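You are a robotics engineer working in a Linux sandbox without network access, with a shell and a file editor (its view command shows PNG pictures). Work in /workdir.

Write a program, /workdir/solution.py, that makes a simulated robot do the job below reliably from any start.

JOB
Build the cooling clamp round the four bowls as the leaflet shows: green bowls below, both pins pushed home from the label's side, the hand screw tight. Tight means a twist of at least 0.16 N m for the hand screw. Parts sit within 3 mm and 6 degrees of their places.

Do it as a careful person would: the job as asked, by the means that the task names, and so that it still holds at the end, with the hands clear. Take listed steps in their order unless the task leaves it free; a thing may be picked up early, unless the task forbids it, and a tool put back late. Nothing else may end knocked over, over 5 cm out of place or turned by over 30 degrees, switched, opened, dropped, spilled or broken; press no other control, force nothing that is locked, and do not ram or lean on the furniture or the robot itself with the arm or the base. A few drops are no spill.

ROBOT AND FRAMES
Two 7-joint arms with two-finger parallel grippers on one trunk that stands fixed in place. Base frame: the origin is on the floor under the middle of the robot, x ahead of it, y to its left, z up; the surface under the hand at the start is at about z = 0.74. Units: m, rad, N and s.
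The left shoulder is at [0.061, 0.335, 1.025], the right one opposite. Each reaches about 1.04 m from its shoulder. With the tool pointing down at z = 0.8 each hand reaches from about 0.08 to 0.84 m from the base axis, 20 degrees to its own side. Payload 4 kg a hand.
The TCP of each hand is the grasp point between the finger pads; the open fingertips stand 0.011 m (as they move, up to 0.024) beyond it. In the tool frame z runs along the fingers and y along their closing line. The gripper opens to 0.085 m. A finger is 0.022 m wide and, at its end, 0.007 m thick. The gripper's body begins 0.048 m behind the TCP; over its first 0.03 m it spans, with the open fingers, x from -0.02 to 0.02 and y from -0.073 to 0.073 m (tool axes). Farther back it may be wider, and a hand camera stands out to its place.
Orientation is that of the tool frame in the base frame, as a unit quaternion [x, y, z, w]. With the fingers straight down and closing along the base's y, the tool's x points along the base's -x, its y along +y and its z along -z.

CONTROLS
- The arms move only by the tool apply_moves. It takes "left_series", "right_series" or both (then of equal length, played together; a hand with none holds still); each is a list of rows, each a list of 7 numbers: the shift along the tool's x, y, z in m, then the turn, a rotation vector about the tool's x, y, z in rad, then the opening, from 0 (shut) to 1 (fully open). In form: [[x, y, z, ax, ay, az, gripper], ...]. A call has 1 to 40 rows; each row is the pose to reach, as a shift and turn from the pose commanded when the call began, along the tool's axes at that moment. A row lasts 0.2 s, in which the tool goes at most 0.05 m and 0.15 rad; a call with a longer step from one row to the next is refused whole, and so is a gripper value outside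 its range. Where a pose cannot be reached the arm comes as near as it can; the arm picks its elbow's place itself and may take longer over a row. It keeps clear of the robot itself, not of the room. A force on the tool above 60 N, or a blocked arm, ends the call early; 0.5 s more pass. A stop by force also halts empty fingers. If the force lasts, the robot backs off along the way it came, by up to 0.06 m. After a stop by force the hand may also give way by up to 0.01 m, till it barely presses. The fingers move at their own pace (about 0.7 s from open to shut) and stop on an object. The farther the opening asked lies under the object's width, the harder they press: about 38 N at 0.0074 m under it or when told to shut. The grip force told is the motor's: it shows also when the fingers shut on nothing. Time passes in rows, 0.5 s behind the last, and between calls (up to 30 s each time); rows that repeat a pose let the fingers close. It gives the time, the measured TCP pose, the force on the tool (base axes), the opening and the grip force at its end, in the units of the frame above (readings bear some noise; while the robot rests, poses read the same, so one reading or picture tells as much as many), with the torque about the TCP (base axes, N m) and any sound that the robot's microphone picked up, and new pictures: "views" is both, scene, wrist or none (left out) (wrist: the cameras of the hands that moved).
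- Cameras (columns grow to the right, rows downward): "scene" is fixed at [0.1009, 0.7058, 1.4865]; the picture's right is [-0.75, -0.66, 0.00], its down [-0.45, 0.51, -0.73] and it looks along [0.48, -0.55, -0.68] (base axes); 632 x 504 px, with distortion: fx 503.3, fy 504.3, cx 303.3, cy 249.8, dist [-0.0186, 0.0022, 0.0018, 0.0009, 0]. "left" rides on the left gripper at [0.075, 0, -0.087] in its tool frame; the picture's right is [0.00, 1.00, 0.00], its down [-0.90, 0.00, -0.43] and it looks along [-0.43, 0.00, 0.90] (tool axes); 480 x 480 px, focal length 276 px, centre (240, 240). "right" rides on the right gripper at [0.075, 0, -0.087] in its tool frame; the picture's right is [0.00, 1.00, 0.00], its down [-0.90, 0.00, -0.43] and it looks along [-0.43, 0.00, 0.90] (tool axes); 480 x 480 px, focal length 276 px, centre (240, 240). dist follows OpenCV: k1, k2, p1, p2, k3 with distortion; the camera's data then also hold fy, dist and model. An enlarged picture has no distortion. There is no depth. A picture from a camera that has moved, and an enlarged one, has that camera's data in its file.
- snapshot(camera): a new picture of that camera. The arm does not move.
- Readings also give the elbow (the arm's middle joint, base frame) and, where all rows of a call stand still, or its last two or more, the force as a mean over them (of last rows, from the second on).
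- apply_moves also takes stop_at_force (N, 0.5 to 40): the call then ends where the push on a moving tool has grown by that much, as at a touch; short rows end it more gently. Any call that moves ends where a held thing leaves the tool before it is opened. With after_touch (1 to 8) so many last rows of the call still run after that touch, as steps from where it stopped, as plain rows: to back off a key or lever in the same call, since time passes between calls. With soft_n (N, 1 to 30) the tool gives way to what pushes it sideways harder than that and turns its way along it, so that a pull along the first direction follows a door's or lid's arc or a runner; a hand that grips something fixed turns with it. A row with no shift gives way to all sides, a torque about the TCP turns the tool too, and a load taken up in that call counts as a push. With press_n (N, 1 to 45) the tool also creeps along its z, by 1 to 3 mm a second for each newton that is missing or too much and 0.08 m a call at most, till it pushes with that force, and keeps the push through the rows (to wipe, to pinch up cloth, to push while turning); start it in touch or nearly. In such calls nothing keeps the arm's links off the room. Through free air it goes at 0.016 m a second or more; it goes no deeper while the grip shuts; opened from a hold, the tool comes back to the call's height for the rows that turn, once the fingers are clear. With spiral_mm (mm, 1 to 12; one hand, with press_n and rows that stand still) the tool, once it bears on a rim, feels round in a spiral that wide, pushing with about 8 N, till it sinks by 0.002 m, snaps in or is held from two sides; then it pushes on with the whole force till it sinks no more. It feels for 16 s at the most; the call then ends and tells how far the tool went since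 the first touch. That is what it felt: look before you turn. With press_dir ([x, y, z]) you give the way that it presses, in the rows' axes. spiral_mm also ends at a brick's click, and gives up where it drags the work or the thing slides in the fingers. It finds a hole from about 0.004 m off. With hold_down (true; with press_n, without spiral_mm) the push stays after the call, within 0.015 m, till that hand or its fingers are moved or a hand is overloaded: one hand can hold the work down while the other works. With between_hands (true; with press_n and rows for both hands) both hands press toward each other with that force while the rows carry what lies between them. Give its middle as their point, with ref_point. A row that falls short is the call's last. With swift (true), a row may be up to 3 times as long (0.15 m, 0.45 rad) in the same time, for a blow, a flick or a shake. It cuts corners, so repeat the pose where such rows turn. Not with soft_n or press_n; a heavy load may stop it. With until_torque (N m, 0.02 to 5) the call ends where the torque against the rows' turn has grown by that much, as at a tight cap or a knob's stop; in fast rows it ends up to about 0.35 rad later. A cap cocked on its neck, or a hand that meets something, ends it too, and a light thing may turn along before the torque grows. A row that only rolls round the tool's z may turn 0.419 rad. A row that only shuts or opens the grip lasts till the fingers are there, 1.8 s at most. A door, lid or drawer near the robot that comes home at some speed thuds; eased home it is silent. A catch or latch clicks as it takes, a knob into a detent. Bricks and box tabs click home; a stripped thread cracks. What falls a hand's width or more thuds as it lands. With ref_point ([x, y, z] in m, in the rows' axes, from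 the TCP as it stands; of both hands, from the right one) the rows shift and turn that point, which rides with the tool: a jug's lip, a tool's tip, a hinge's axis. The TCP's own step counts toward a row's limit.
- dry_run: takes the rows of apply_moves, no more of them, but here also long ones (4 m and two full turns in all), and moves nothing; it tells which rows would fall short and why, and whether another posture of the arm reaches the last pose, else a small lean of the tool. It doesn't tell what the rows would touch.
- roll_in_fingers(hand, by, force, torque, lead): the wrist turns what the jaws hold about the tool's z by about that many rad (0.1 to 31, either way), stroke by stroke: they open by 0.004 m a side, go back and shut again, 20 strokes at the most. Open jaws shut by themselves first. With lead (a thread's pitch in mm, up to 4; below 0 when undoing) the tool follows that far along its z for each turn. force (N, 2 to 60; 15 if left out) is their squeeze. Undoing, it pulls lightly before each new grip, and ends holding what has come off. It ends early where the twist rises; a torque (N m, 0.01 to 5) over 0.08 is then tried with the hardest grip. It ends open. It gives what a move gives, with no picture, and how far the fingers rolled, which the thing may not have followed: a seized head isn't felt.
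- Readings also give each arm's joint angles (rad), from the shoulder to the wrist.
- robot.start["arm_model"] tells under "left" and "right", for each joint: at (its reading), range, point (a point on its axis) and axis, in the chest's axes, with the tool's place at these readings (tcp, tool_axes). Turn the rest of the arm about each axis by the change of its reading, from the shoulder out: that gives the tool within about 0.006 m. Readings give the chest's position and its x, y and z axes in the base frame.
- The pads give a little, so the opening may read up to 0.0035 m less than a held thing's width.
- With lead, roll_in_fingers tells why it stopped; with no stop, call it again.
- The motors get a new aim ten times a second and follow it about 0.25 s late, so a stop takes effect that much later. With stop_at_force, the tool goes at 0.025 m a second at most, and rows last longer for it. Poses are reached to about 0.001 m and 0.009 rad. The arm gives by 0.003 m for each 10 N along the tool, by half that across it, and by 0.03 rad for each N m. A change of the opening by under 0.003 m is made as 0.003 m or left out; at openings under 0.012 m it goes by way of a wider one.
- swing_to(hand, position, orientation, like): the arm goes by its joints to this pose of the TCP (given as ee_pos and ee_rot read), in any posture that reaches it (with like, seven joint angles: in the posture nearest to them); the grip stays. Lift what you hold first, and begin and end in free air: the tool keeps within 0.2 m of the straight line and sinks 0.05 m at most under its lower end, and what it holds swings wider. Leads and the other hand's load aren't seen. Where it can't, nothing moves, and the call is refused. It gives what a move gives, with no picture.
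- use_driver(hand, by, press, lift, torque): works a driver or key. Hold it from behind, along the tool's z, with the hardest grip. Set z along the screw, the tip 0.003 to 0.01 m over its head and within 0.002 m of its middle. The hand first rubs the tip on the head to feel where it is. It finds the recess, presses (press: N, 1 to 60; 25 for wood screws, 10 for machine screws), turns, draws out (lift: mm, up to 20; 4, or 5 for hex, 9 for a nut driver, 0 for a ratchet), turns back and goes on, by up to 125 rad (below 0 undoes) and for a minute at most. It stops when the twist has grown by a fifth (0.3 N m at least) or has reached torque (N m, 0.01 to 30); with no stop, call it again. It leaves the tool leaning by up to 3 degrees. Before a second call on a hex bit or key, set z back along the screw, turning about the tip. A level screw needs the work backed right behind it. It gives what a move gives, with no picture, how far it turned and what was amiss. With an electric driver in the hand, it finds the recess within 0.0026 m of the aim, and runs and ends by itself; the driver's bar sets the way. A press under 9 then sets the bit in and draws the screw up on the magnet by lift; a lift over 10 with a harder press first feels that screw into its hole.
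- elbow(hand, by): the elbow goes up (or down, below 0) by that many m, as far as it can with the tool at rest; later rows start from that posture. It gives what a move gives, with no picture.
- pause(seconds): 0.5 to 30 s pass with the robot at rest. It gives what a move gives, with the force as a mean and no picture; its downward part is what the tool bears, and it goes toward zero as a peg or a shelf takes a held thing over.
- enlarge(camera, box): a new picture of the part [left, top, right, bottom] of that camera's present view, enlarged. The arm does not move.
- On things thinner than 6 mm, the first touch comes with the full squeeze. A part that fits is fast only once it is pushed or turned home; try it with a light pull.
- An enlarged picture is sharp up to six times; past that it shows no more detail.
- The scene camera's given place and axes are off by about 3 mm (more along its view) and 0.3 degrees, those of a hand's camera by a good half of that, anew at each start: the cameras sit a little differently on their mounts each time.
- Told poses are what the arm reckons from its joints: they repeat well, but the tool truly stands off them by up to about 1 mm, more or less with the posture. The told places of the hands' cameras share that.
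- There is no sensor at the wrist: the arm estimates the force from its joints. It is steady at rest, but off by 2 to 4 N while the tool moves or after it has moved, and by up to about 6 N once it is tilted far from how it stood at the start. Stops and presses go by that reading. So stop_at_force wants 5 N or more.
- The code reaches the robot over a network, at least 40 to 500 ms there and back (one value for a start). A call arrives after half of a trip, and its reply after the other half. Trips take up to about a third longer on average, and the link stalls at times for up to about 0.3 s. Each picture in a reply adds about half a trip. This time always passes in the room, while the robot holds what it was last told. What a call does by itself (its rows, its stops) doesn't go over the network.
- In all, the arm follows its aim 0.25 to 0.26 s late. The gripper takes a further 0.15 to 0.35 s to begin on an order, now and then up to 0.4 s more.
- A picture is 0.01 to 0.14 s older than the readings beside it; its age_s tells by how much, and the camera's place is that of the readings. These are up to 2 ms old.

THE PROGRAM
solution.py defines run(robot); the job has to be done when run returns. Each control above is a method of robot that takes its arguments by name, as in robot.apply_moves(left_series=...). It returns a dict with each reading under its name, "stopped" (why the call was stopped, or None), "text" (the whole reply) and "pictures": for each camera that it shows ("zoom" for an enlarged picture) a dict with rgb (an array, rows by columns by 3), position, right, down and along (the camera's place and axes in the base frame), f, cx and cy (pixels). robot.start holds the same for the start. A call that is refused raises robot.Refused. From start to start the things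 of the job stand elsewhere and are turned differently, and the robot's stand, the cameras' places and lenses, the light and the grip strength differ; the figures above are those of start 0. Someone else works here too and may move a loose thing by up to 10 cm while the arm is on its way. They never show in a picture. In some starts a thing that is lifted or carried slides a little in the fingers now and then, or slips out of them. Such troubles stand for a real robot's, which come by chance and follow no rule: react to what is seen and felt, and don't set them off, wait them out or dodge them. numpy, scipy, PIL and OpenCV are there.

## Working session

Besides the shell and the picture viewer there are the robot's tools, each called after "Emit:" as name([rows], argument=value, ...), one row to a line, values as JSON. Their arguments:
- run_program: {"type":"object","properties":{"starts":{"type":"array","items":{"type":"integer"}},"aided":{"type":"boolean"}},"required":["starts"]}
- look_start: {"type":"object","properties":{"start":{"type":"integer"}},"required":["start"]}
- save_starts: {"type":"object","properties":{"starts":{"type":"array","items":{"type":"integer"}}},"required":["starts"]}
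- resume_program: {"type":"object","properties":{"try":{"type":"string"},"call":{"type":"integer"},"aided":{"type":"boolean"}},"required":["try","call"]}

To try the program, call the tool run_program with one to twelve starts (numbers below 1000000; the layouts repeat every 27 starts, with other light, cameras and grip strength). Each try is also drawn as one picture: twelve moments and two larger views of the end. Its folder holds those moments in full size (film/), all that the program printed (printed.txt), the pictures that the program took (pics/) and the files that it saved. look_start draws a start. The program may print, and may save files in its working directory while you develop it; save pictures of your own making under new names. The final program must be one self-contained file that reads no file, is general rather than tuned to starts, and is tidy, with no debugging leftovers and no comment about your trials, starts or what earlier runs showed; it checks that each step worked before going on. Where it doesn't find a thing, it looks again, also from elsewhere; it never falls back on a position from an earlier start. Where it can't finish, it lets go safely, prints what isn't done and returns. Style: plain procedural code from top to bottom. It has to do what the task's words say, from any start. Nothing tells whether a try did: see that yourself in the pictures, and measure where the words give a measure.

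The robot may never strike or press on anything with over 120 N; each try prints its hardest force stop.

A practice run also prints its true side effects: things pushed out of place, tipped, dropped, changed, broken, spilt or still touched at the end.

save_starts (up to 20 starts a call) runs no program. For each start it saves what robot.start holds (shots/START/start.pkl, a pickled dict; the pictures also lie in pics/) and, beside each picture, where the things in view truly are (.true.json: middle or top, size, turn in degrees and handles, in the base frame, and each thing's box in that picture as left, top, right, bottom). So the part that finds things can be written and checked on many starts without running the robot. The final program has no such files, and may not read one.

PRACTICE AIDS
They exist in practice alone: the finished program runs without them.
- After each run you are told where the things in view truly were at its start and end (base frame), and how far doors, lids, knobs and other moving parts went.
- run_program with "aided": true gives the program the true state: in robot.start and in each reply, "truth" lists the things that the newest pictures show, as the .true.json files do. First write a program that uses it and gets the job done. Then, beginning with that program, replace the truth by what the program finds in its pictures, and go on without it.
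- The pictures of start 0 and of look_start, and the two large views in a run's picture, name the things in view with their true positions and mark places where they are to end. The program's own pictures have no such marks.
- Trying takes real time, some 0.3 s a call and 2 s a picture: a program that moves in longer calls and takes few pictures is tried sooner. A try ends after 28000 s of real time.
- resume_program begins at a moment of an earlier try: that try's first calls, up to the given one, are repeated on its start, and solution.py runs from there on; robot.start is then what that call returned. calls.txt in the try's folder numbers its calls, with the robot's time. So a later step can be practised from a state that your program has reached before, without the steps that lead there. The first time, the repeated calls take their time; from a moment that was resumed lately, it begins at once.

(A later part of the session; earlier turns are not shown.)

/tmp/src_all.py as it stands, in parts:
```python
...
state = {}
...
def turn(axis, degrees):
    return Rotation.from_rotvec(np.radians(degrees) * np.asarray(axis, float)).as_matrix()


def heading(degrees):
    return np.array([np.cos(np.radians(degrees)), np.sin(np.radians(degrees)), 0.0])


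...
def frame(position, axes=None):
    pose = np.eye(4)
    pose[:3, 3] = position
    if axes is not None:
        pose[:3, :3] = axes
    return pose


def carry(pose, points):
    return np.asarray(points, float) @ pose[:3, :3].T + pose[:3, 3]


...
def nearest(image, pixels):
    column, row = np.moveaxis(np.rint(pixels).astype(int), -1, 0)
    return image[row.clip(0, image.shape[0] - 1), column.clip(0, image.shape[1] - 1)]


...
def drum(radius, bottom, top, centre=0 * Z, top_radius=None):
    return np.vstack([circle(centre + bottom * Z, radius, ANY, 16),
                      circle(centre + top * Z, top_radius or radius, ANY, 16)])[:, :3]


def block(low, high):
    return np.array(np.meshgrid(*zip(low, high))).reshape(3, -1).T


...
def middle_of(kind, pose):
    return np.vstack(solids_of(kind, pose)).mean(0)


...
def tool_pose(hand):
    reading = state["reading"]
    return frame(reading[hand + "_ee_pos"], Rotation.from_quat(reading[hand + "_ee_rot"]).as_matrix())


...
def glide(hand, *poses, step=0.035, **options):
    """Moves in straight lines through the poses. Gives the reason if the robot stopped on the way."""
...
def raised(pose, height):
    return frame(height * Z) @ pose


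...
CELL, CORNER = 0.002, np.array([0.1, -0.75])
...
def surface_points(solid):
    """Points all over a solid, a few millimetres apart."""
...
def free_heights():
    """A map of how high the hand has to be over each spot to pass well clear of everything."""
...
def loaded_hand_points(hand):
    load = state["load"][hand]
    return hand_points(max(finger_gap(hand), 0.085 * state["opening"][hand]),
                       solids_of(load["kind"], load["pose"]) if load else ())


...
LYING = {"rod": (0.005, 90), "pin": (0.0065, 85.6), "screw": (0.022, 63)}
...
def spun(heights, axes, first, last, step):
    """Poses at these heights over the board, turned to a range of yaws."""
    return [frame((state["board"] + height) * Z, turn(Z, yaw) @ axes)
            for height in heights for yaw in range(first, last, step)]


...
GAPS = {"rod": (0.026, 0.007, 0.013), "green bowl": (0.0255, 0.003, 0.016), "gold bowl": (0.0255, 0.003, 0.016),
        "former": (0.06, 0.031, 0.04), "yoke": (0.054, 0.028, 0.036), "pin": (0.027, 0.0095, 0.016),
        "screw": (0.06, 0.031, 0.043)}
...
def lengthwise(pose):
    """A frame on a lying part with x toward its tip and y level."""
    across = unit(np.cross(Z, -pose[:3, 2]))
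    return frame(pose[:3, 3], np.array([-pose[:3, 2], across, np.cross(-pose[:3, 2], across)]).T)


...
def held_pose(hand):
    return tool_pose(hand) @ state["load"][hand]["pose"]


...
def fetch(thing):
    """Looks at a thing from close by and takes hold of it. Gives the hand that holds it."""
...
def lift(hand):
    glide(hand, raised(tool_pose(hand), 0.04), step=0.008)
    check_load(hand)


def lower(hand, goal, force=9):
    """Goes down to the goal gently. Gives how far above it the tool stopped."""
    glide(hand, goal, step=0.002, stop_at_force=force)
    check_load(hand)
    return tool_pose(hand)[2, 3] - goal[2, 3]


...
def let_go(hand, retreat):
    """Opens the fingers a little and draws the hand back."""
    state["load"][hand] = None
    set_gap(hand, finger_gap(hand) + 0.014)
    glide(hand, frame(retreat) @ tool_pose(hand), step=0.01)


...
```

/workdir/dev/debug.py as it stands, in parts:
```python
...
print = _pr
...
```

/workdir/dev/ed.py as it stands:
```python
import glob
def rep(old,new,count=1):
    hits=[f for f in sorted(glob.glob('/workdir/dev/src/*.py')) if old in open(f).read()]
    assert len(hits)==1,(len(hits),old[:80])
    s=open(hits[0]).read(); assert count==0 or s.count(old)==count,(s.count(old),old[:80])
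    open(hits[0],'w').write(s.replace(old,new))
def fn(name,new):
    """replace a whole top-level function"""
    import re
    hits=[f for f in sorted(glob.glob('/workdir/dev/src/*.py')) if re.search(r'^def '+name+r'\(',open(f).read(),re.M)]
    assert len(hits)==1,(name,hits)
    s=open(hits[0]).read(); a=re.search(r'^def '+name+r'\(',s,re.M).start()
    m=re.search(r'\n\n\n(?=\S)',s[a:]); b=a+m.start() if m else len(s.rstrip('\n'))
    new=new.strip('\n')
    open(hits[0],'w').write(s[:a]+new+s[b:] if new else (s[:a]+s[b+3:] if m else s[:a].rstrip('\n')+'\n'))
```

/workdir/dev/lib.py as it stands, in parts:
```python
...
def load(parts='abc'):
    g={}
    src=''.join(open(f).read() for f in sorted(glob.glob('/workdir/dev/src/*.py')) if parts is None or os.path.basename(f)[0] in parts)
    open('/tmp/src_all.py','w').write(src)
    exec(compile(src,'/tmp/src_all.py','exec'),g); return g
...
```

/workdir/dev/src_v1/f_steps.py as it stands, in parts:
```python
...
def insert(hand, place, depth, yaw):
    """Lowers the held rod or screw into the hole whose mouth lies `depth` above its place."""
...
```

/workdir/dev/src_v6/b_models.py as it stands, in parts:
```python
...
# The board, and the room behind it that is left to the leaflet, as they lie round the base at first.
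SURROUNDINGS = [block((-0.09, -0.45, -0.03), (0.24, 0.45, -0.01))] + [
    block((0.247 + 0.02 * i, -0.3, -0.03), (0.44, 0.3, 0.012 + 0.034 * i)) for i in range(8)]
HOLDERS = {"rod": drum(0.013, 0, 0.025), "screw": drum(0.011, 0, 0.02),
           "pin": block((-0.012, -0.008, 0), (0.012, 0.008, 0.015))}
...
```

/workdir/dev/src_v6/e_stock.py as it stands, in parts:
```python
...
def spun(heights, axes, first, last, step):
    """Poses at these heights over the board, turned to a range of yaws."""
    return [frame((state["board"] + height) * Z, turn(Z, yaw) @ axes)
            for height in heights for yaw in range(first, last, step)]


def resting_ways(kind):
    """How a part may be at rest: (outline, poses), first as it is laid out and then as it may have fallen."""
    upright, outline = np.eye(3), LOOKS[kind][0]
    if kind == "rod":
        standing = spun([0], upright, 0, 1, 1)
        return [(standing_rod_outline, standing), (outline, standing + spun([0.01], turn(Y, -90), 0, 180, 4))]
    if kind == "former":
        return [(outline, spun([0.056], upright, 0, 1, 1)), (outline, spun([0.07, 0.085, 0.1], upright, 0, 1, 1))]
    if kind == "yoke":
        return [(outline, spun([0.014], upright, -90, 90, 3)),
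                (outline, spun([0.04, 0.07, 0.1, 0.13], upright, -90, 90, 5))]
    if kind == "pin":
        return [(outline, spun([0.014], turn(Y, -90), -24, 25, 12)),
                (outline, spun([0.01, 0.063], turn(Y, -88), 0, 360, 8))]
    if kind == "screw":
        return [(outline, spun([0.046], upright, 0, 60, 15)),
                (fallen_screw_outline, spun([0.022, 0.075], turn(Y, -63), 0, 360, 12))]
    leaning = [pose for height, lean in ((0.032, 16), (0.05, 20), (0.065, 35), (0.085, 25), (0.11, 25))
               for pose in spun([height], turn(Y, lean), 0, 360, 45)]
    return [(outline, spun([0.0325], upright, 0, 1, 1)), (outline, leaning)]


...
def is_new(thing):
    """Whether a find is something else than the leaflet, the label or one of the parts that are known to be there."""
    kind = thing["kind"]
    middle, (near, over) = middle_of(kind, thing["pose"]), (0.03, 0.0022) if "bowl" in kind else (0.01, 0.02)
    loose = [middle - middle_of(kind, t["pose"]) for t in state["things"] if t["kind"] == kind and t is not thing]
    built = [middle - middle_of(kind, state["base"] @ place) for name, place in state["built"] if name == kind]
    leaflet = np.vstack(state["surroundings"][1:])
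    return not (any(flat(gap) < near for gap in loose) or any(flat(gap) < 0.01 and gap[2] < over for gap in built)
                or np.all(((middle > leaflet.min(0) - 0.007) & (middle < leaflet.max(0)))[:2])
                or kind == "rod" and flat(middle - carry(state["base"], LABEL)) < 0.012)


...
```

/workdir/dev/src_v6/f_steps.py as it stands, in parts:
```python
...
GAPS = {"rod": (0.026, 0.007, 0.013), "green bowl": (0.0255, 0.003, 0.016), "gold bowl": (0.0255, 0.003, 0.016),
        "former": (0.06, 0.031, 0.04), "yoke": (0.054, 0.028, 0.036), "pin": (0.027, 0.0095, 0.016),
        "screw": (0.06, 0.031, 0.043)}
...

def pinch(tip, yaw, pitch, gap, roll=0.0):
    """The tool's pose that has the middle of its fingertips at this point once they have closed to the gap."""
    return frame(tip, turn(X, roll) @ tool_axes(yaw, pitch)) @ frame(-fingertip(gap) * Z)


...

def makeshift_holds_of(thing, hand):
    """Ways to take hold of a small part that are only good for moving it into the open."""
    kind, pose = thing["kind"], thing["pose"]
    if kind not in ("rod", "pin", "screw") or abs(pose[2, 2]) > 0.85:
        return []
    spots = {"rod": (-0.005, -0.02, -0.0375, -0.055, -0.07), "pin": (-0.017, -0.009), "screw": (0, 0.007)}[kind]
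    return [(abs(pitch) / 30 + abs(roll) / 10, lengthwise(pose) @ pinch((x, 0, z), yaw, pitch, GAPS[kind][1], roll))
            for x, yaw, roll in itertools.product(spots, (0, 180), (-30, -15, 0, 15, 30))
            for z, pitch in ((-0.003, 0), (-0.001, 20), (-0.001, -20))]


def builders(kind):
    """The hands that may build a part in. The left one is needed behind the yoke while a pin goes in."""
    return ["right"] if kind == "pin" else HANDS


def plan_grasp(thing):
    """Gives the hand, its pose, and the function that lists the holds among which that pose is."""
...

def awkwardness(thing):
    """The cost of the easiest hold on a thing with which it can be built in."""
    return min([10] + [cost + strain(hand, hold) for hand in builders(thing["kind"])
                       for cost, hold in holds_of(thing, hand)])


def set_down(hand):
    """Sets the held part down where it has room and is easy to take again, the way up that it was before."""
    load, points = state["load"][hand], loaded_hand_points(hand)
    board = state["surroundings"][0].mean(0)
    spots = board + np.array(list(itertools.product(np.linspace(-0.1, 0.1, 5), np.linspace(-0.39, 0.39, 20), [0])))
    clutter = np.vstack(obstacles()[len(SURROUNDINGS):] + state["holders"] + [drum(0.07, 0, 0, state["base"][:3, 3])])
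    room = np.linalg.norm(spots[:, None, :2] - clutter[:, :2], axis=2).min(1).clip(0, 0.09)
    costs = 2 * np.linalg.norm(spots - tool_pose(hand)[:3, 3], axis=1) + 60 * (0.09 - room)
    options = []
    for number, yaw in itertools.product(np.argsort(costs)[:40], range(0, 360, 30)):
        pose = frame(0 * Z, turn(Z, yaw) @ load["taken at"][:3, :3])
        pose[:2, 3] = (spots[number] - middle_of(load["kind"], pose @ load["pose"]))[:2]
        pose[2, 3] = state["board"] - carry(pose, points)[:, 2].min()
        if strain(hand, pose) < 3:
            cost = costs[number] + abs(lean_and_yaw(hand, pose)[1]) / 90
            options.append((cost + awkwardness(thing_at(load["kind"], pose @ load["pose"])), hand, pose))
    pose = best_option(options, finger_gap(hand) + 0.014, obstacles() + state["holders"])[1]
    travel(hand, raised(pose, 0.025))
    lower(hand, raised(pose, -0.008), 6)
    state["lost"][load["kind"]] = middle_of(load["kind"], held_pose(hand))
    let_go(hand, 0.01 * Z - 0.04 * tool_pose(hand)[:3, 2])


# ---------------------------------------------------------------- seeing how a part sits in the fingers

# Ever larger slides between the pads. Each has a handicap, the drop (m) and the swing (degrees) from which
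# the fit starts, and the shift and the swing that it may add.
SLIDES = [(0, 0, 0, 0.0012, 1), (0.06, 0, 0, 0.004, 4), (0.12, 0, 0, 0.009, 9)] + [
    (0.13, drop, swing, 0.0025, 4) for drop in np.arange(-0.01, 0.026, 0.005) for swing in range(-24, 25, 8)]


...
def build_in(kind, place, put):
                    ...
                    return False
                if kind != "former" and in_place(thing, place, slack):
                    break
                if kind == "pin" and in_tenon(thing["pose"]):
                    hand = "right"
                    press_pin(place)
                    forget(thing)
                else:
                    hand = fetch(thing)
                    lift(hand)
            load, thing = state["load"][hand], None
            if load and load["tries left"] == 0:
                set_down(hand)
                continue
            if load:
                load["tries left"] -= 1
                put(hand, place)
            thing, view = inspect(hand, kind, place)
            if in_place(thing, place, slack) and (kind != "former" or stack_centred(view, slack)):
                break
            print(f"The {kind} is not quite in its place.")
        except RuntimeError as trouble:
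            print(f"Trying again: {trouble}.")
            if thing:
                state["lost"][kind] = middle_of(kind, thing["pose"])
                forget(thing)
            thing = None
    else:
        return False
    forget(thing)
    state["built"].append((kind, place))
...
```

View /tmp/a.png

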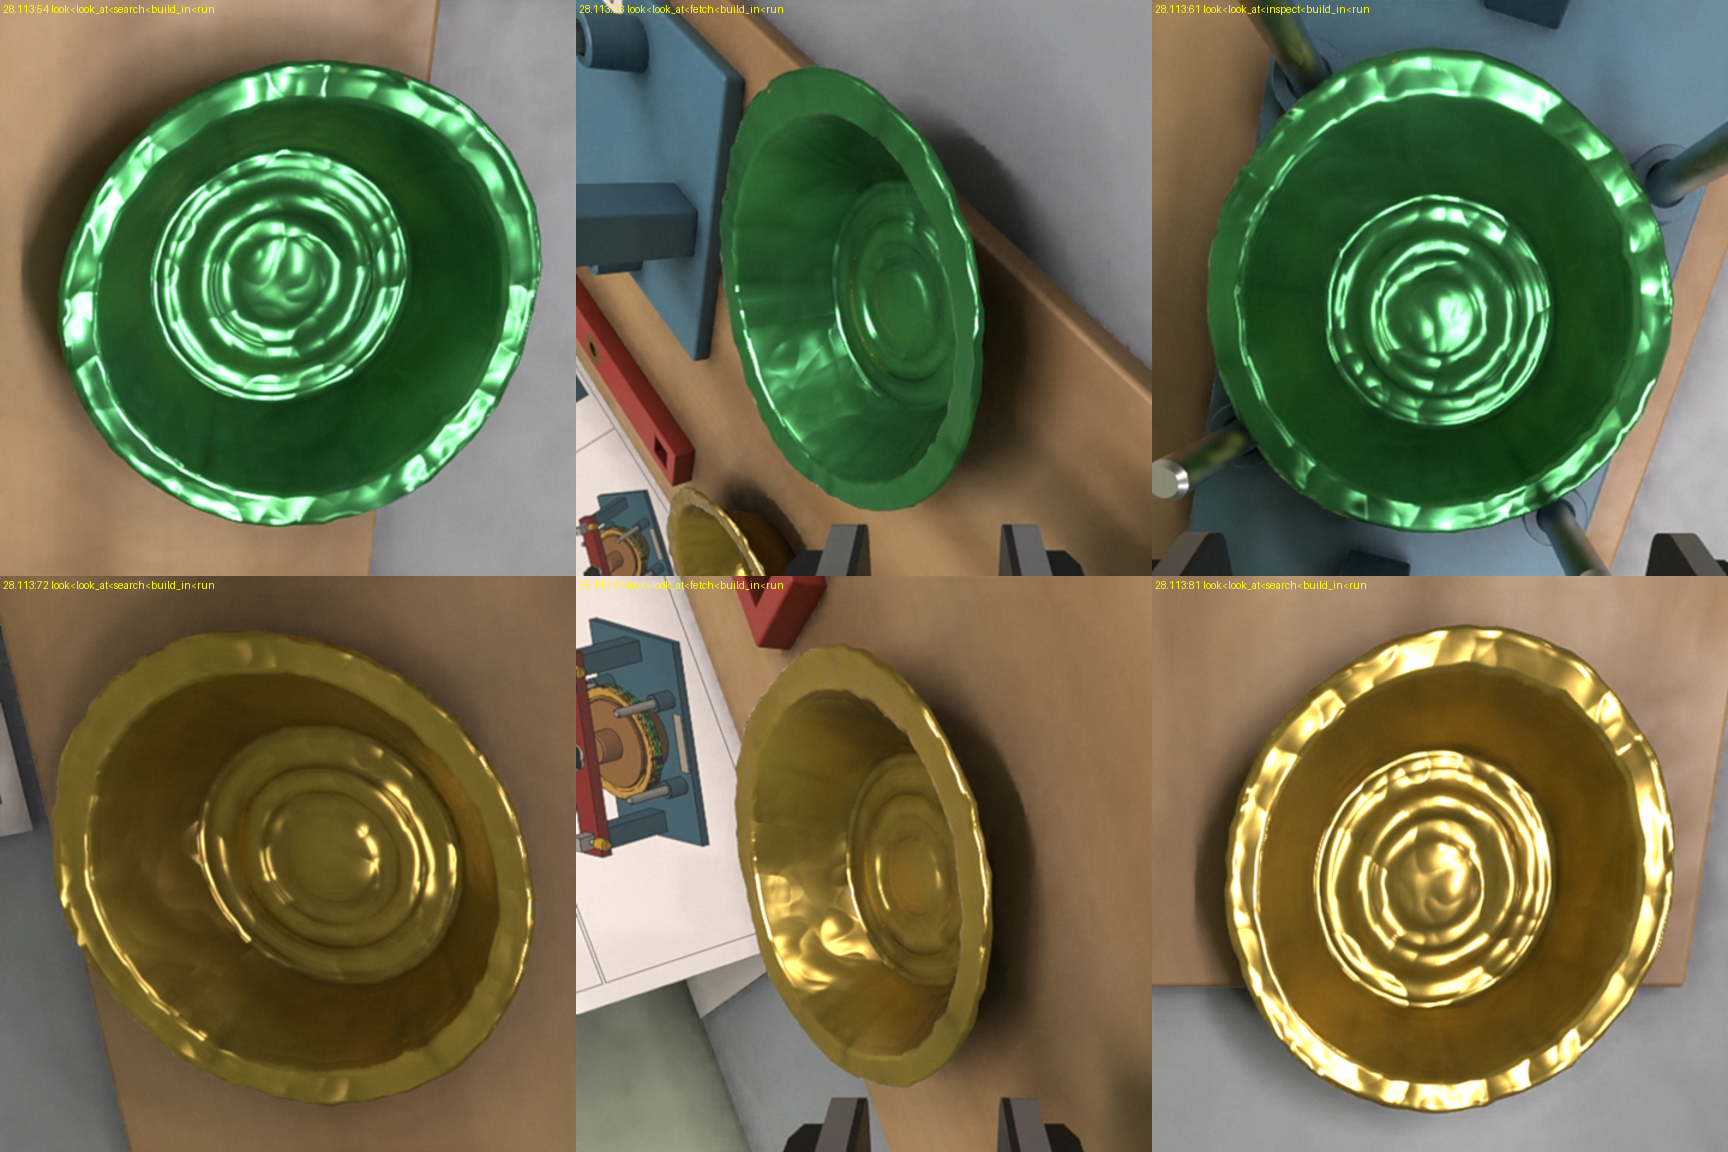

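```bash
cd /workdir; ls runs | cut -c1-3 | uniq -c | tr '\n' ' '; echo; for r in 017 018 019 020 021 022 023 024 025 028; do for d in runs/${r}_*; do [ -f $d/printed.txt ] && { t=$(grep "Trying again\|Not done" $d/printed.txt | sed 's/Trying again: //' | uniq | head -5 | cut -c1-48 | tr '\n' '|'); [ -n "$t" ] && echo "$(basename $d) $t"; }; done; done | cut -c1-220
```

```text
      1 003       1 004       1 005       1 006       1 007       1 008       1 009       1 010       1 011       1 012       1 013       1 014       1 015       1 016       2 017       1 018       4 019      12 020      12 021       1 022       1 023      12 024      12 025       1 026       1 027      12 028 
020_start10 no hand gets there.|the robot refused a move (it found no way there;|it does not show how the pin sits in the fingers|the pin has slipped out of the fingers.|it does not show how the pin sits in the fingers|
020_start11 the fingers did not get hold of the former.|it does not show how the pin sits in the fingers|the pin has slipped out of the fingers.|no hand gets there.|
020_start12 no hand gets there.|it does not show how the pin sits in the fingers|the pin is no longer where it was.|it does not show how the pin sits in the fingers|the pin is no longer where it was.|
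020_start13 no hand gets there.|it does not show how the pin sits in the fingers|the pin has slipped out of the fingers.|no loose pin can be found.|the fingers did not get hold of the pin.|
020_start14 no hand gets there.|it does not show how the pin sits in the fingers|no loose pin can be found.|no hand gets there.|the screw does not show at its place.|
020_start17 no hand gets there.|it does not show how the pin sits in the fingers|the pin has slipped out of the fingers.|no hand gets there.|
020_start3 the yoke has slipped out of the fingers.|it does not show how the pin sits in the fingers|the pin is no longer where it was.|it does not show how the pin sits in the fingers|the fingers did not get hold of the
020_start5 the pin has slipped out of the fingers.|it does not show how the pin sits in the fingers|no loose pin can be found.|no hand gets there.|
020_start6 it does not show how the pin sits in the fingers|no loose pin can be found.|no hand gets there.|
020_start7 the part does not go down to its place.|it does not show how the pin sits in the fingers|no hand gets there.|the fingers did not get hold of the pin.|no hand gets there.|
020_start8 it does not show how the pin sits in the fingers|no loose pin can be found.|
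020_start9 it does not show how the pin sits in the fingers|no hand gets there.|no loose pin can be found.|the screw does not show at its place.|
021_start1 the rod has slipped out of the fingers.|no hand gets there.|the fingers did not get hold of the rod.|the rod has slipped out of the fingers.|no hand gets there.|
021_start10 the fingers did not get hold of the pin.|
021_start13 it does not show how the gold bowl sits in the f|the pin has slipped out of the fingers.|the fingers did not get hold of the pin.|Not done: pin 2, hand screw, tightening the hand|
021_start14 no hand gets at the yoke.|Not done: yoke, pin 1, pin 2, hand screw, tighte|
021_start15 the rod does not show at its place.|the fingers did not get hold of the rod.|Not done: rod 2, rod 3, rod 4, bowl 1, bowl 2, b|
021_start16 the yoke has slipped out of the fingers.|the pin has slipped out of the fingers.|the fingers did not get hold of the pin.|the left hand did not get where it was sent.|the fingers did not get hold of the pin.|
021_start17 the fingers did not get hold of the former.|Not done: former, yoke, pin 1, pin 2, hand screw|
021_start18 the fingers did not get hold of the pin.|Not done: pin 2, hand screw, tightening the hand|
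021_start2 the rod has slipped out of the fingers.|no hand gets there.|no hand gets at the rod.|Not done: rod 4, bowl 1, bowl 2, bowl 3, bowl 4,|
021_start4 the green bowl has slipped out of the fingers.|the gold bowl has slipped out of the fingers.|no hand gets at the gold bowl.|it does not show how the gold bowl sits in the f|the gold bowl does not show at its p
021_start8 the pin has slipped out of the fingers.|the pin does not show at its place.|the pin has slipped out of the fingers.|the pin does not show at its place.|the pin has slipped out of the fingers.|
023_start12 the left hand does not get behind the yoke.|Not done: rod 3, rod 4, bowl 1, bowl 2, bowl 3, |
024_start19 the rod has slipped out of the fingers.|the part and the base do not hold still.|Not done: rod 2, rod 3, rod 4, bowl 1, bowl 2, b|
024_start20 the green bowl has slipped out of the fingers.|the fingers did not get hold of the former.|the former has slipped out of the fingers.|the screw has slipped out of the fingers.|
024_start21 the former has slipped out of the fingers.|the pin has slipped out of the fingers.|
024_start22 the gold bowl has slipped out of the fingers.|the yoke has slipped out of the fingers.|
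024_start23 the rod has slipped out of the fingers.|the part and the base do not hold still.|Not done: rod 1, rod 2, rod 3, rod 4, bowl 1, bo|
024_start24 the fingers did not get hold of the former.|the former has slipped out of the fingers.|the pin has slipped out of the fingers.|Not done: pin 2, hand screw, tightening the hand|
024_start25 the yoke has slipped out of the fingers.|
024_start41 the yoke has slipped out of the fingers.|the pin has slipped out of the fingers.|
024_start44 the yoke has slipped out of the fingers.|
025_start111 the former is no longer where it was.|no hand gets there.|Not done: hand screw, tightening the hand screw.|
025_start117 the green bowl is no longer where it was.|
025_start118 the fingers did not get hold of the yoke.|the yoke has slipped out of the fingers.|the pin does not go into the tenon.|the pin does not show at its place.|the fingers did not get hold of the pin.|
025_start119 the fingers did not get hold of the green bowl.|
028_start108 the pin does not show at its place.|no hand gets at the pin.|the pin is no longer where it was.|no hand gets at the pin.|the fingers did not get hold of the pin.|
028_start110 the gold bowl is no longer where it was.|
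028_start111 it does not show how the gold bowl sits in the f|
028_start114 the yoke is no longer where it was.|no hand gets at the yoke.|Not done: yoke, pin 1, pin 2, hand screw, tighte|
028_start117 the gold bowl is no longer where it was.|
028_start119 it does not show how the green bowl sits in the |
```

```bash
cd /workdir; cat dev/lib.py | head -40; cat > dev/t_cover.py <<'E'
"""coverage of plan_grasp for moved things"""
import sys,glob,pickle,numpy as np
from multiprocessing import Pool
src=''.join(open(f).read() for f in sorted(glob.glob('/workdir/dev/src/*.py'))); g={}; exec(src,g)
S=g['state']; g['command']=lambda n,**a:{'text':''}; g['park']=lambda *a:None; g['untangle']=lambda *a:None
def one(a):
    d,name,seed=a; R=np.random.default_rng(seed)
    st=[x[1] for x in pickle.load(open(d+'/ck.pkl','rb')).values() if x[0]==name]
    if not st: return None
    S.clear(); S.update(st[0]); S['surroundings']=[g['carry'](S['base'],s) for s in g['SURROUNDINGS']]
    for t in S['things']: t['outline']=g[t['outline']]
    kind=[s[1] for s in g['STEPS'] if s[0]==name][0]
    t=min([t for t in S['things'] if t['kind']==kind],key=lambda t:g['flat'](t['pose'][:3,3]-S['base'][:3,3]))
    sol=[s for s in g['obstacles'](t)+S['holders'] if s[:,2].max()>.755]
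    sol=[s for s in sol if s[:,0].min()<.78]+[np.array([[x,y,z] for y in (-.21,.21) for x,z in ((.7935,.74),(.94,1.005),(.98,.74))])+[0,S['base'][1,3],0]]
    walls=[(s.min(0),s.max(0),g['faces_of'](s)) for s in sol]
    for _ in range(100):
        sh=R.uniform(.03,.1)*g['heading'](R.uniform(0,360)); p=g['frame'](sh)@t['pose']@g['frame'](np.zeros(3),g['turn'](g['Z'],R.choice([0,R.uniform(-15,15)])))
        if g['clearance'](walls,np.vstack([g['surface_points'](s) for s in g['solids_of'](kind,p)]))>.001: break
    else: return None
    t['pose']=p
    try: h,pose,holds=g['plan_grasp'](t); r=holds.__name__
    except RuntimeError: r='FAIL'
    return name,r,((p[:3,3]-S['base'][:3,3])*1000).round()[:2].tolist(),round(g['bearing'](p[:3,0])),d[-3:]
if __name__=='__main__':
    D=sorted(glob.glob('/workdir/runs/028_*')); n=int(sys.argv[1])
    with Pool(8) as P: out=[o for o in P.map(one,[(D[i%12],name,i) for name in sys.argv[2:] for i in range(n)]) if o]
    for name in sys.argv[2:]:
        o=[x for x in out if x[0]==name]; print(name,len(o),{r:sum(x[1]==r for x in o) for r in {x[1] for x in o}})
        print('   ',sorted(x[2]+[x[3],x[4]] for x in o if x[1]=='FAIL')[:40])
E
nproc; time python3 dev/t_cover.py 96 yoke former 'bowl 1' 'bowl 2' 'bowl 3' 'bowl 4'
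```

```text
import glob,json,pickle,sys,os
import numpy as np
from PIL import Image, ImageDraw
def load(parts='abc'):
    g={}
    src=''.join(open(f).read() for f in sorted(glob.glob('/workdir/dev/src/*.py')) if parts is None or os.path.basename(f)[0] in parts)
    open('/tmp/src_all.py','w').write(src)
    exec(compile(src,'/tmp/src_all.py','exec'),g); return g
def shot(s,h):
    st=pickle.load(open(f'/workdir/shots/{s}/start.pkl','rb'))
    T=json.load(open(f'/workdir/shots/{s}/pics/000_{h}.true.json'))['things']
    return st,st['pictures'][h],T
def draw(g,view,items,k=2,gain=1.0,box=None):
    c=view['colour']; G=c[...,0]-(c[...,1]+c[...,2])/3
    rgb=np.clip((np.exp(np.dstack([G+c[...,1],G,G+c[...,2]])+5.1)-8)*gain,0,255).astype(np.uint8)
    im=Image.fromarray(rgb); o=np.zeros(2)
    if box is not None: im=im.crop(box); o=np.array(box[:2])
    im=im.resize((int(im.size[0]*k),int(im.size[1]*k)),Image.BICUBIC); d=ImageDraw.Draw(im)
    for outline,pose,col in items:
        rows=outline(g['carry'](np.linalg.inv(pose),view['eye'])); P=g['carry'](pose,rows[:,:3])
        P=P[g['visible'](view,P,g['project'](view,P))]
        for u,v in (g['project'](view,P)+0.5-o)*k: d.ellipse([u-1,v-1,u+1,v+1],fill=col)
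    return im
def montage(ims,cols,out='/tmp/a.png',labels=None):
    w=max(i.size[0] for i in ims);h=max(i.size[1] for i in ims)
    M=Image.new('RGB',(w*cols,h*((len(ims)+cols-1)//cols)))
    for i,im in enumerate(ims):
        M.paste(im,(w*(i%cols),h*(i//cols)))
        if labels: ImageDraw.Draw(M).text((w*(i%cols)+3,h*(i//cols)+3),labels[i],fill=(255,255,0))
    M.save(out)
np.set_printoptions(precision=4,suppress=True,linewidth=180)
def residuals(g,view,outline,pose,reach=6,faint=0.05):
    """per point offset (mm, along image normal = outward) ; nan if unseen"""
    rows=outline(g['carry'](np.linalg.inv(pose),view['eye'])); P=g['carry'](pose,rows[:,:3]); px=g['project'](view,P)
    d=g['unit'](g['project'](view,P+1e-4*rows[:,3:6]@pose[:3,:3].T)-px); n=d[:,::-1]*[-1,1]
    c,step=g['edge_profiles'](view,px,n,rows[:,6:],reach); r=np.arange(len(c))
    pk=np.argmax(c*np.exp(-0.5*((np.arange(33)-16)/7.)**2),1).clip(1,31); b,t,a=(c[r,pk+k] for k in(-1,0,1))
    off=(pk-16+(0.5*(a-b)/np.maximum(2*t-a-b,1e-6)).clip(-1,1))*step*np.linalg.norm(P-view['eye'],axis=1)/view['f']*1000
    ok=(t>faint)&g['visible'](view,P,px)
    return np.where(ok,off,np.nan)
2
yoke 96 {'holds_of': 74, 'FAIL': 22}
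    [[96.0, -12.0, 0, '117'], [99.0, -53.0, 0, '117'], [100.0, -33.0, 1, '112'], [100.0, -20.0, 0, '111'], [105.0, 38.0, 5, '117'], [110.0, -26.0, 0, '117'], [114.0, 13.0, 0, '119'], [118.0, -33.0, -3, '109'], [119.0, -33.0, 0, '108'], [119.0, -9.0, 0, '119'], [210.0, 65.0, 0, '112'], [211.0, -16.0, 0, '108'], [212.0, 75.0, 2, '113'], [216.0, -31.0, 0, '114'], [216.0, 14.0, 0, '119'], [218.0, -29.0, -7, '115'], [219.0, -40.0, 0, '113'], [219.0, -22.0, -8, '118'], [224.0, -38.0, 7, '116'], [224.0, -36.0, 0, '119'], [234.0, 17.0, 0, '115'], [237.0, 26.0, 0, '117']]
former 96 {'holds_of': 96}
    []
bowl 1 96 {'holds_of': 96}
    []
bowl 2 96 {'holds_of': 96}
    []
bowl 3 96 {'holds_of': 96}
    []
bowl 4 96 {'holds_of': 96}
    []
real	0m29.202s
user	0m57.117s
sys	0m0.261s
```

```bash
cd /workdir; cat > /tmp/t.py <<'E'
import json,numpy as np,cv2,pickle
from PIL import Image,ImageDraw
ims=[]
for s,c in ((12,(0.89,.08)),(26,(.89,.18))):
    st=pickle.load(open(f'shots/{s}/start.pkl','rb')); p=st['pictures']['scene']
    A=np.array([p['right'],p['down'],p['along']]); 
    def pr(P):
        l=(np.array(P)-p['position'])@A.T
        return cv2.projectPoints(l[None],np.zeros(3),np.zeros(3),np.array([[p['f'],0,p['cx']],[0,p.get('fy',p['f']),p['cy']],[0,0,1.]]),np.array(p['dist'],float))[0].ravel()
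    im=Image.fromarray(p['rgb']).resize((632*3,504*3),Image.BICUBIC); d=ImageDraw.Draw(im)
    for y in (-.21,.21):
        for x,z,col in [(-.0965,.74,'red')]+[(-.0965+r,1.005,k) for r,k in ((.12,'blue'),(.14,'cyan'),(.16,'green'),(.193,'magenta'))]:
            u,v=pr([c[0]+x,c[1]+y,z])*3; d.ellipse([u-4,v-4,u+4,v+4],fill=col)
    u,v=pr([c[0],c[1],.87])*3
    ims.append(im.crop((u-350,v-350,u+350,v+350)))
M=Image.new('RGB',(1400,700)); [M.paste(i,(700*k,0)) for k,i in enumerate(ims)]; M.save('/tmp/a.png')
E
python3 /tmp/t.py
```

```text
(no output)
```

View /tmp/a.png

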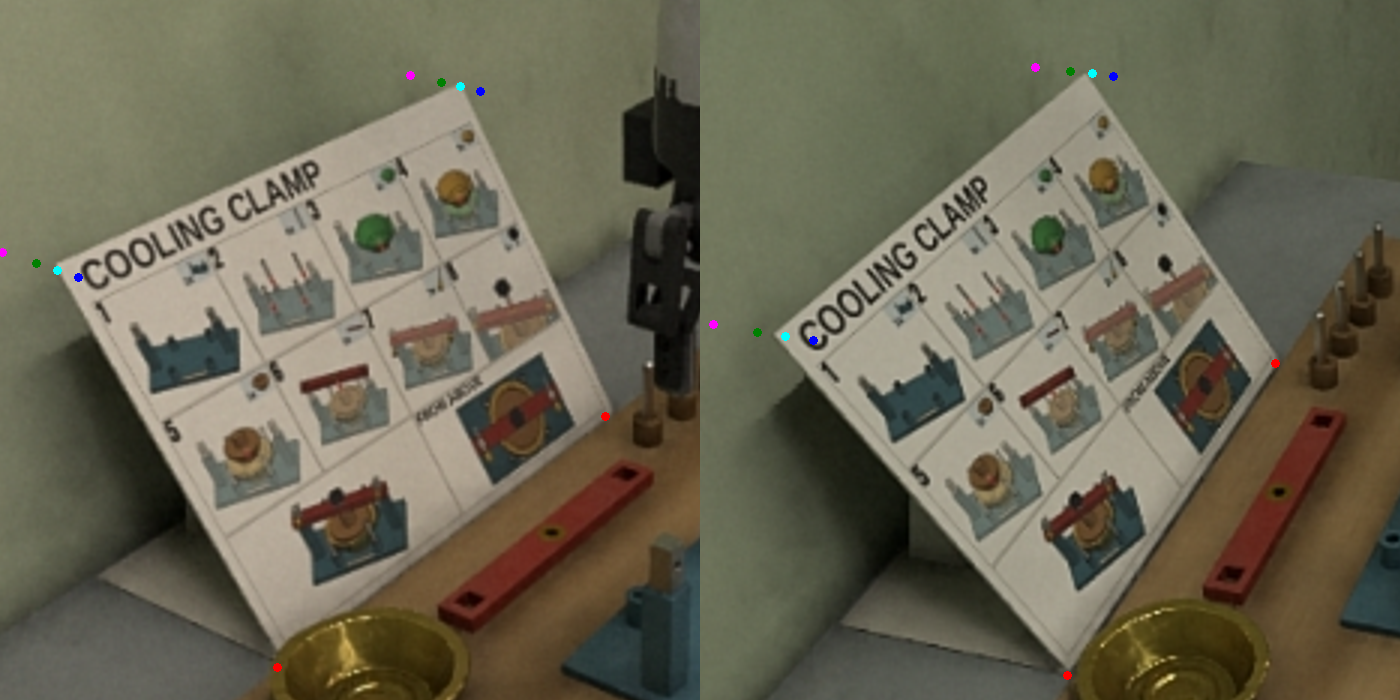

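```bash
cd /workdir; python3 - <<'E'
import sys; sys.path.insert(0,'/workdir/dev')
from ed import *
rep('''SURROUNDINGS = [block((-0.09, -0.45, -0.03), (0.24, 0.45, -0.01))] + [
    block((0.247 + 0.02 * i, -0.3, -0.03), (0.44, 0.3, 0.012 + 0.034 * i)) for i in range(8)]''',
'''SURROUNDINGS = [block((-0.09, -0.45, -0.03), (0.24, 0.45, -0.01))] + [
    np.vstack([block((0.244 + 0.02 * i, -0.3, -0.03), (0.44, 0.3, 0.038 * i - 0.022)) for i in (step, step + 1)])
    for step in range(7)]''')
rep("leaflet.min(0) - 0.007","leaflet.min(0) - 0.004")
rep('"yoke": (0.054, 0.028, 0.036)','"yoke": (0.047, 0.028, 0.036)')
fn('makeshift_holds_of','''
def makeshift_holds_of(thing, hand):
    """Ways to take hold of a part that are only good for moving it into the open."""
    kind, pose = thing["kind"], thing["pose"]
    if kind == "pin" and stands_on_head(pose):
        return [(0, pinch(carry(pose, 0.006 * Z), yaw, -50, 0.013)) for yaw in range(0, 360, 15)]
    if kind == "yoke":
        lying, spots = pose @ frame(-0.004 * Z, turn(Z, 90)), np.linspace(-0.11, 0.11, 5)
    elif kind in LYING and abs(pose[2, 2]) < 0.85:
        lying = lengthwise(pose)
        spots = {"rod": (-0.005, -0.02, -0.0375, -0.055, -0.07), "pin": (-0.017, -0.009), "screw": (0, 0.007)}[kind]
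    else:
        return []
    return [(abs(pitch) / 30 + abs(roll) / 10, lying @ pinch((x, 0, z), yaw, pitch, GAPS[kind][1], roll))
            for x, yaw, roll in itertools.product(spots, (0, 180), (-30, -15, 0, 15, 30))
            for z, pitch in ((-0.003, 0), (-0.001, 20), (-0.001, -20))]
''')
rep('''def pinch(tip''','''def stands_on_head(pin):
    return pin[2, 2] < -0.85


def pinch(tip''')
rep('''    if kind == "pin":
        return [(cost, lengthwise(pose) @ pinch((x, 0, z), 0, pitch, 0.013)) for cost, x, z, pitch
                in ((0, -0.0115, -0.0062, 25), (1, -0.0125, -0.0042, 8), (2, -0.0075, -0.002, 22))]''',
'''    if kind == "pin":
        grips = [(0, -0.0115, -0.0062, 25), (1, -0.0125, -0.0042, 8), (2, -0.0075, -0.002, 22)]
        return [(cost, lengthwise(pose) @ pinch((x, 0, z), 0, pitch, 0.013))
                for cost, x, z, pitch in grips if not stands_on_head(pose)]''')
rep('''(outline, spun([0.01, 0.063], turn(Y, -88), 0, 360, 8))]''','''(outline, spun([0.01, 0.063], turn(Y, -88), 0, 360, 8) + spun([0.018, 0.028], turn(Y, 180), 0, 1, 1))]''')
rep('''    """Sets the held part down where it has room and is easy to take again, the way up that it was before."""
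    load, points = state["load"][hand], loaded_hand_points(hand)
''','''    """Sets the held part down where it has room and is easy to take again, the way up that it was before.

    Only a pin that stood on its head is laid on its side.
    """
    load, points = state["load"][hand], loaded_hand_points(hand)
    axes = load["taken at"][:3, :3]
    if load["kind"] == "pin" and stands_on_head(load["taken at"] @ load["pose"]):
        axes = axes @ turn(Y, -90)
''')
rep('''turn(Z, yaw) @ load["taken at"][:3, :3])''','''turn(Z, yaw) @ axes)''')
rep('''    lower(hand, raised(pose, -0.008), 6)
    state["lost"][load["kind"]] = middle_of(load["kind"], held_pose(hand))
    let_go(hand, 0.01 * Z - 0.04 * tool_pose(hand)[:3, 2])
''','''    lower(hand, raised(pose, -0.008), 6)
    leave_lying(hand)


def drag_clear(hand):
    """Slides the held yoke over the board to where the things round it are lowest."""
    heights, around = free_heights(), carry(held_pose(hand), surface_points(drum(0.1, 0, 0.001) * [0.7, 1.3, 1]))
    shift = min((0.05 * heading(angle) for angle in range(0, 360, 30)),
                key=lambda shift: nearest(heights, ((around + shift)[:, :2] - CORNER) / CELL).mean())
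    glide(hand, frame(shift + 0.002 * Z) @ tool_pose(hand), step=0.005, stop_at_force=12)
    leave_lying(hand)
''')
rep('''def awkwardness(thing):''','''def leave_lying(hand):
    """Lets go of a part that is to be found and taken anew."""
    kind = state["load"][hand]["kind"]
    state["lost"][kind] = middle_of(kind, held_pose(hand))
    let_go(hand, 0.01 * Z - 0.04 * tool_pose(hand)[:3, 2])


def awkwardness(thing):''')
rep('''                    hand = fetch(thing)
                    lift(hand)
            load, thing = state["load"][hand], None
''','''                    hand = fetch(thing)
                    if kind == "yoke" and state["load"][hand]["tries left"] == 0:
                        drag_clear(hand)
                        thing = None
                        continue
                    lift(hand)
            load, thing = state["load"][hand], None
''')
E
python3 dev/t_cover.py 200 yoke; grep "^46[0-5]" runs/028_start108/log.txt | grep "fit pin" | sort -k9 -r | awk '{for(i=1;i<=NF;i++) if($i=="sup" && $(i+1)>0.66) print}' | cut -c1-190 | head -20
```

```text
yoke 200 {'makeshift_holds_of': 39, 'holds_of': 159, 'FAIL': 2}
    [[234.0, 17.0, 0, '115'], [237.0, 26.0, 0, '117']]
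465  923.0    fit pin measure<survey<search<build_in v [141, 142] sup 0.89 moved [-3.8 0.7 5.8] 4.5deg tilt 96.8 err [-37.1 57.2 -65.6] truth [540 -65 862] y-88 t2
465  923.0    fit pin measure<survey<search<build_in v [141, 142] sup 0.88 moved [0.6 0.1 -4.0] 6.8deg tilt 126.0 err [-31.8 57.4 -58.0] truth [540 -65 862] y-88 t2
465  923.0    fit pin measure<survey<search<build_in v [141, 142] sup 0.85 moved [3.1 -0.3 -7.0] 5.6deg tilt 135.5 err [-25.7 55.0 -69.2] truth [540 -65 862] y-88 t2
465  923.0    fit pin measure<survey<search<build_in v [141, 142] sup 0.84 moved [2.0 -1.2 -4.6] 3.7deg tilt 126.7 err [-31.8 57.6 -58.8] truth [540 -65 862] y-88 t2
465  923.0    fit pin measure<survey<search<build_in v [141, 142] sup 0.82 moved [1.9 0.3 -2.4] 5.1deg tilt 124.9 err [-31.2 56.7 -56.7] truth [540 -65 862] y-88 t2
465  923.0    fit pin measure<survey<search<build_in v [141, 142] sup 0.82 moved [1.0 -0.2 -0.3] 1.6deg tilt 124.7 err [-31.1 57.1 -58.6] truth [540 -65 862] y-88 t2
465  923.0    fit pin measure<survey<search<build_in v [141, 142] sup 0.80 moved [3.3 0.6 -5.3] 5.7deg tilt 124.3 err [-30.7 56.3 -56.4] truth [540 -65 862] y-88 t2
465  923.0    fit pin measure<survey<search<build_in v [141, 142] sup 0.80 moved [0.3 0.2 -1.3] 0.9deg tilt 124.0 err [-31.0 57.0 -58.2] truth [540 -65 862] y-88 t2
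465  923.0    fit pin measure<survey<search<build_in v [141, 142] sup 0.77 moved [-4.4 1.8 5.4] 12.2deg tilt 117.9 err [-38.5 61.4 -53.2] truth [540 -65 862] y-88 t2
465  923.0    fit pin measure<survey<search<build_in v [141, 142] sup 0.77 moved [-3.2 3.1 5.8] 5.5deg tilt 93.5 err [-36.4 64.2 -86.4] truth [540 -65 862] y-88 t2
465  923.0    fit pin measure<survey<search<build_in v [141, 142] sup 0.76 moved [0.9 0.8 -3.8] 2.2deg tilt 132.1 err [-33.5 59.8 -66.8] truth [540 -65 862] y-88 t2
465  923.0    fit pin measure<survey<search<build_in v [141, 142] sup 0.76 moved [0.6 0.1 -1.7] 0.4deg tilt 124.5 err [-30.1 56.4 -58.1] truth [540 -65 862] y-88 t2
465  923.0    fit pin measure<survey<search<build_in v [141, 142] sup 0.76 moved [-5.7 -0.0 1.6] 6.2deg tilt 133.9 err [-34.2 58.6 -62.6] truth [540 -65 862] y-88 t2
465  923.0    fit pin measure<survey<search<build_in v [141, 142] sup 0.73 moved [-0.7 3.1 -0.3] 5.7deg tilt 128.9 err [-33.8 58.0 -53.7] truth [540 -65 862] y-88 t2
465  923.0    fit pin measure<survey<search<build_in v [141, 142] sup 0.71 moved [2.6 0.7 -4.1] 6.5deg tilt 116.4 err [-31.7 60.4 -63.1] truth [540 -65 862] y-88 t2
465  923.0    fit pin measure<survey<search<build_in v [141, 142] sup 0.71 moved [-1.3 -0.3 3.2] 1.7deg tilt 119.6 err [-39.6 61.0 -49.6] truth [540 -65 862] y-88 t2
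465  923.0    fit pin measure<survey<search<build_in v [141, 142] sup 0.70 moved [0.6 -1.1 1.7] 2.8deg tilt 132.5 err [-28.9 56.4 -62.8] truth [540 -65 862] y-88 t2
465  923.0    fit pin measure<survey<search<build_in v [141, 142] sup 0.69 moved [4.9 -0.6 -4.1] 5.1deg tilt 95.1 err [-33.8 55.5 -71.9] truth [540 -65 862] y-88 t2
465  923.0    fit pin measure<survey<search<build_in v [141, 142] sup 0.67 moved [2.9 0.2 -4.5] 1.4deg tilt 115.2 err [-29.0 60.5 -67.9] truth [540 -65 862] y-88 t2
462  917.1    fit pin measure<survey<search<build_in v [141] sup 0.85 moved [-1.1 -0.4 2.9] 2.1deg tilt 130.0 err [-33.1 55.3 -49.9] truth [540 -65 862] y-88 t2
```

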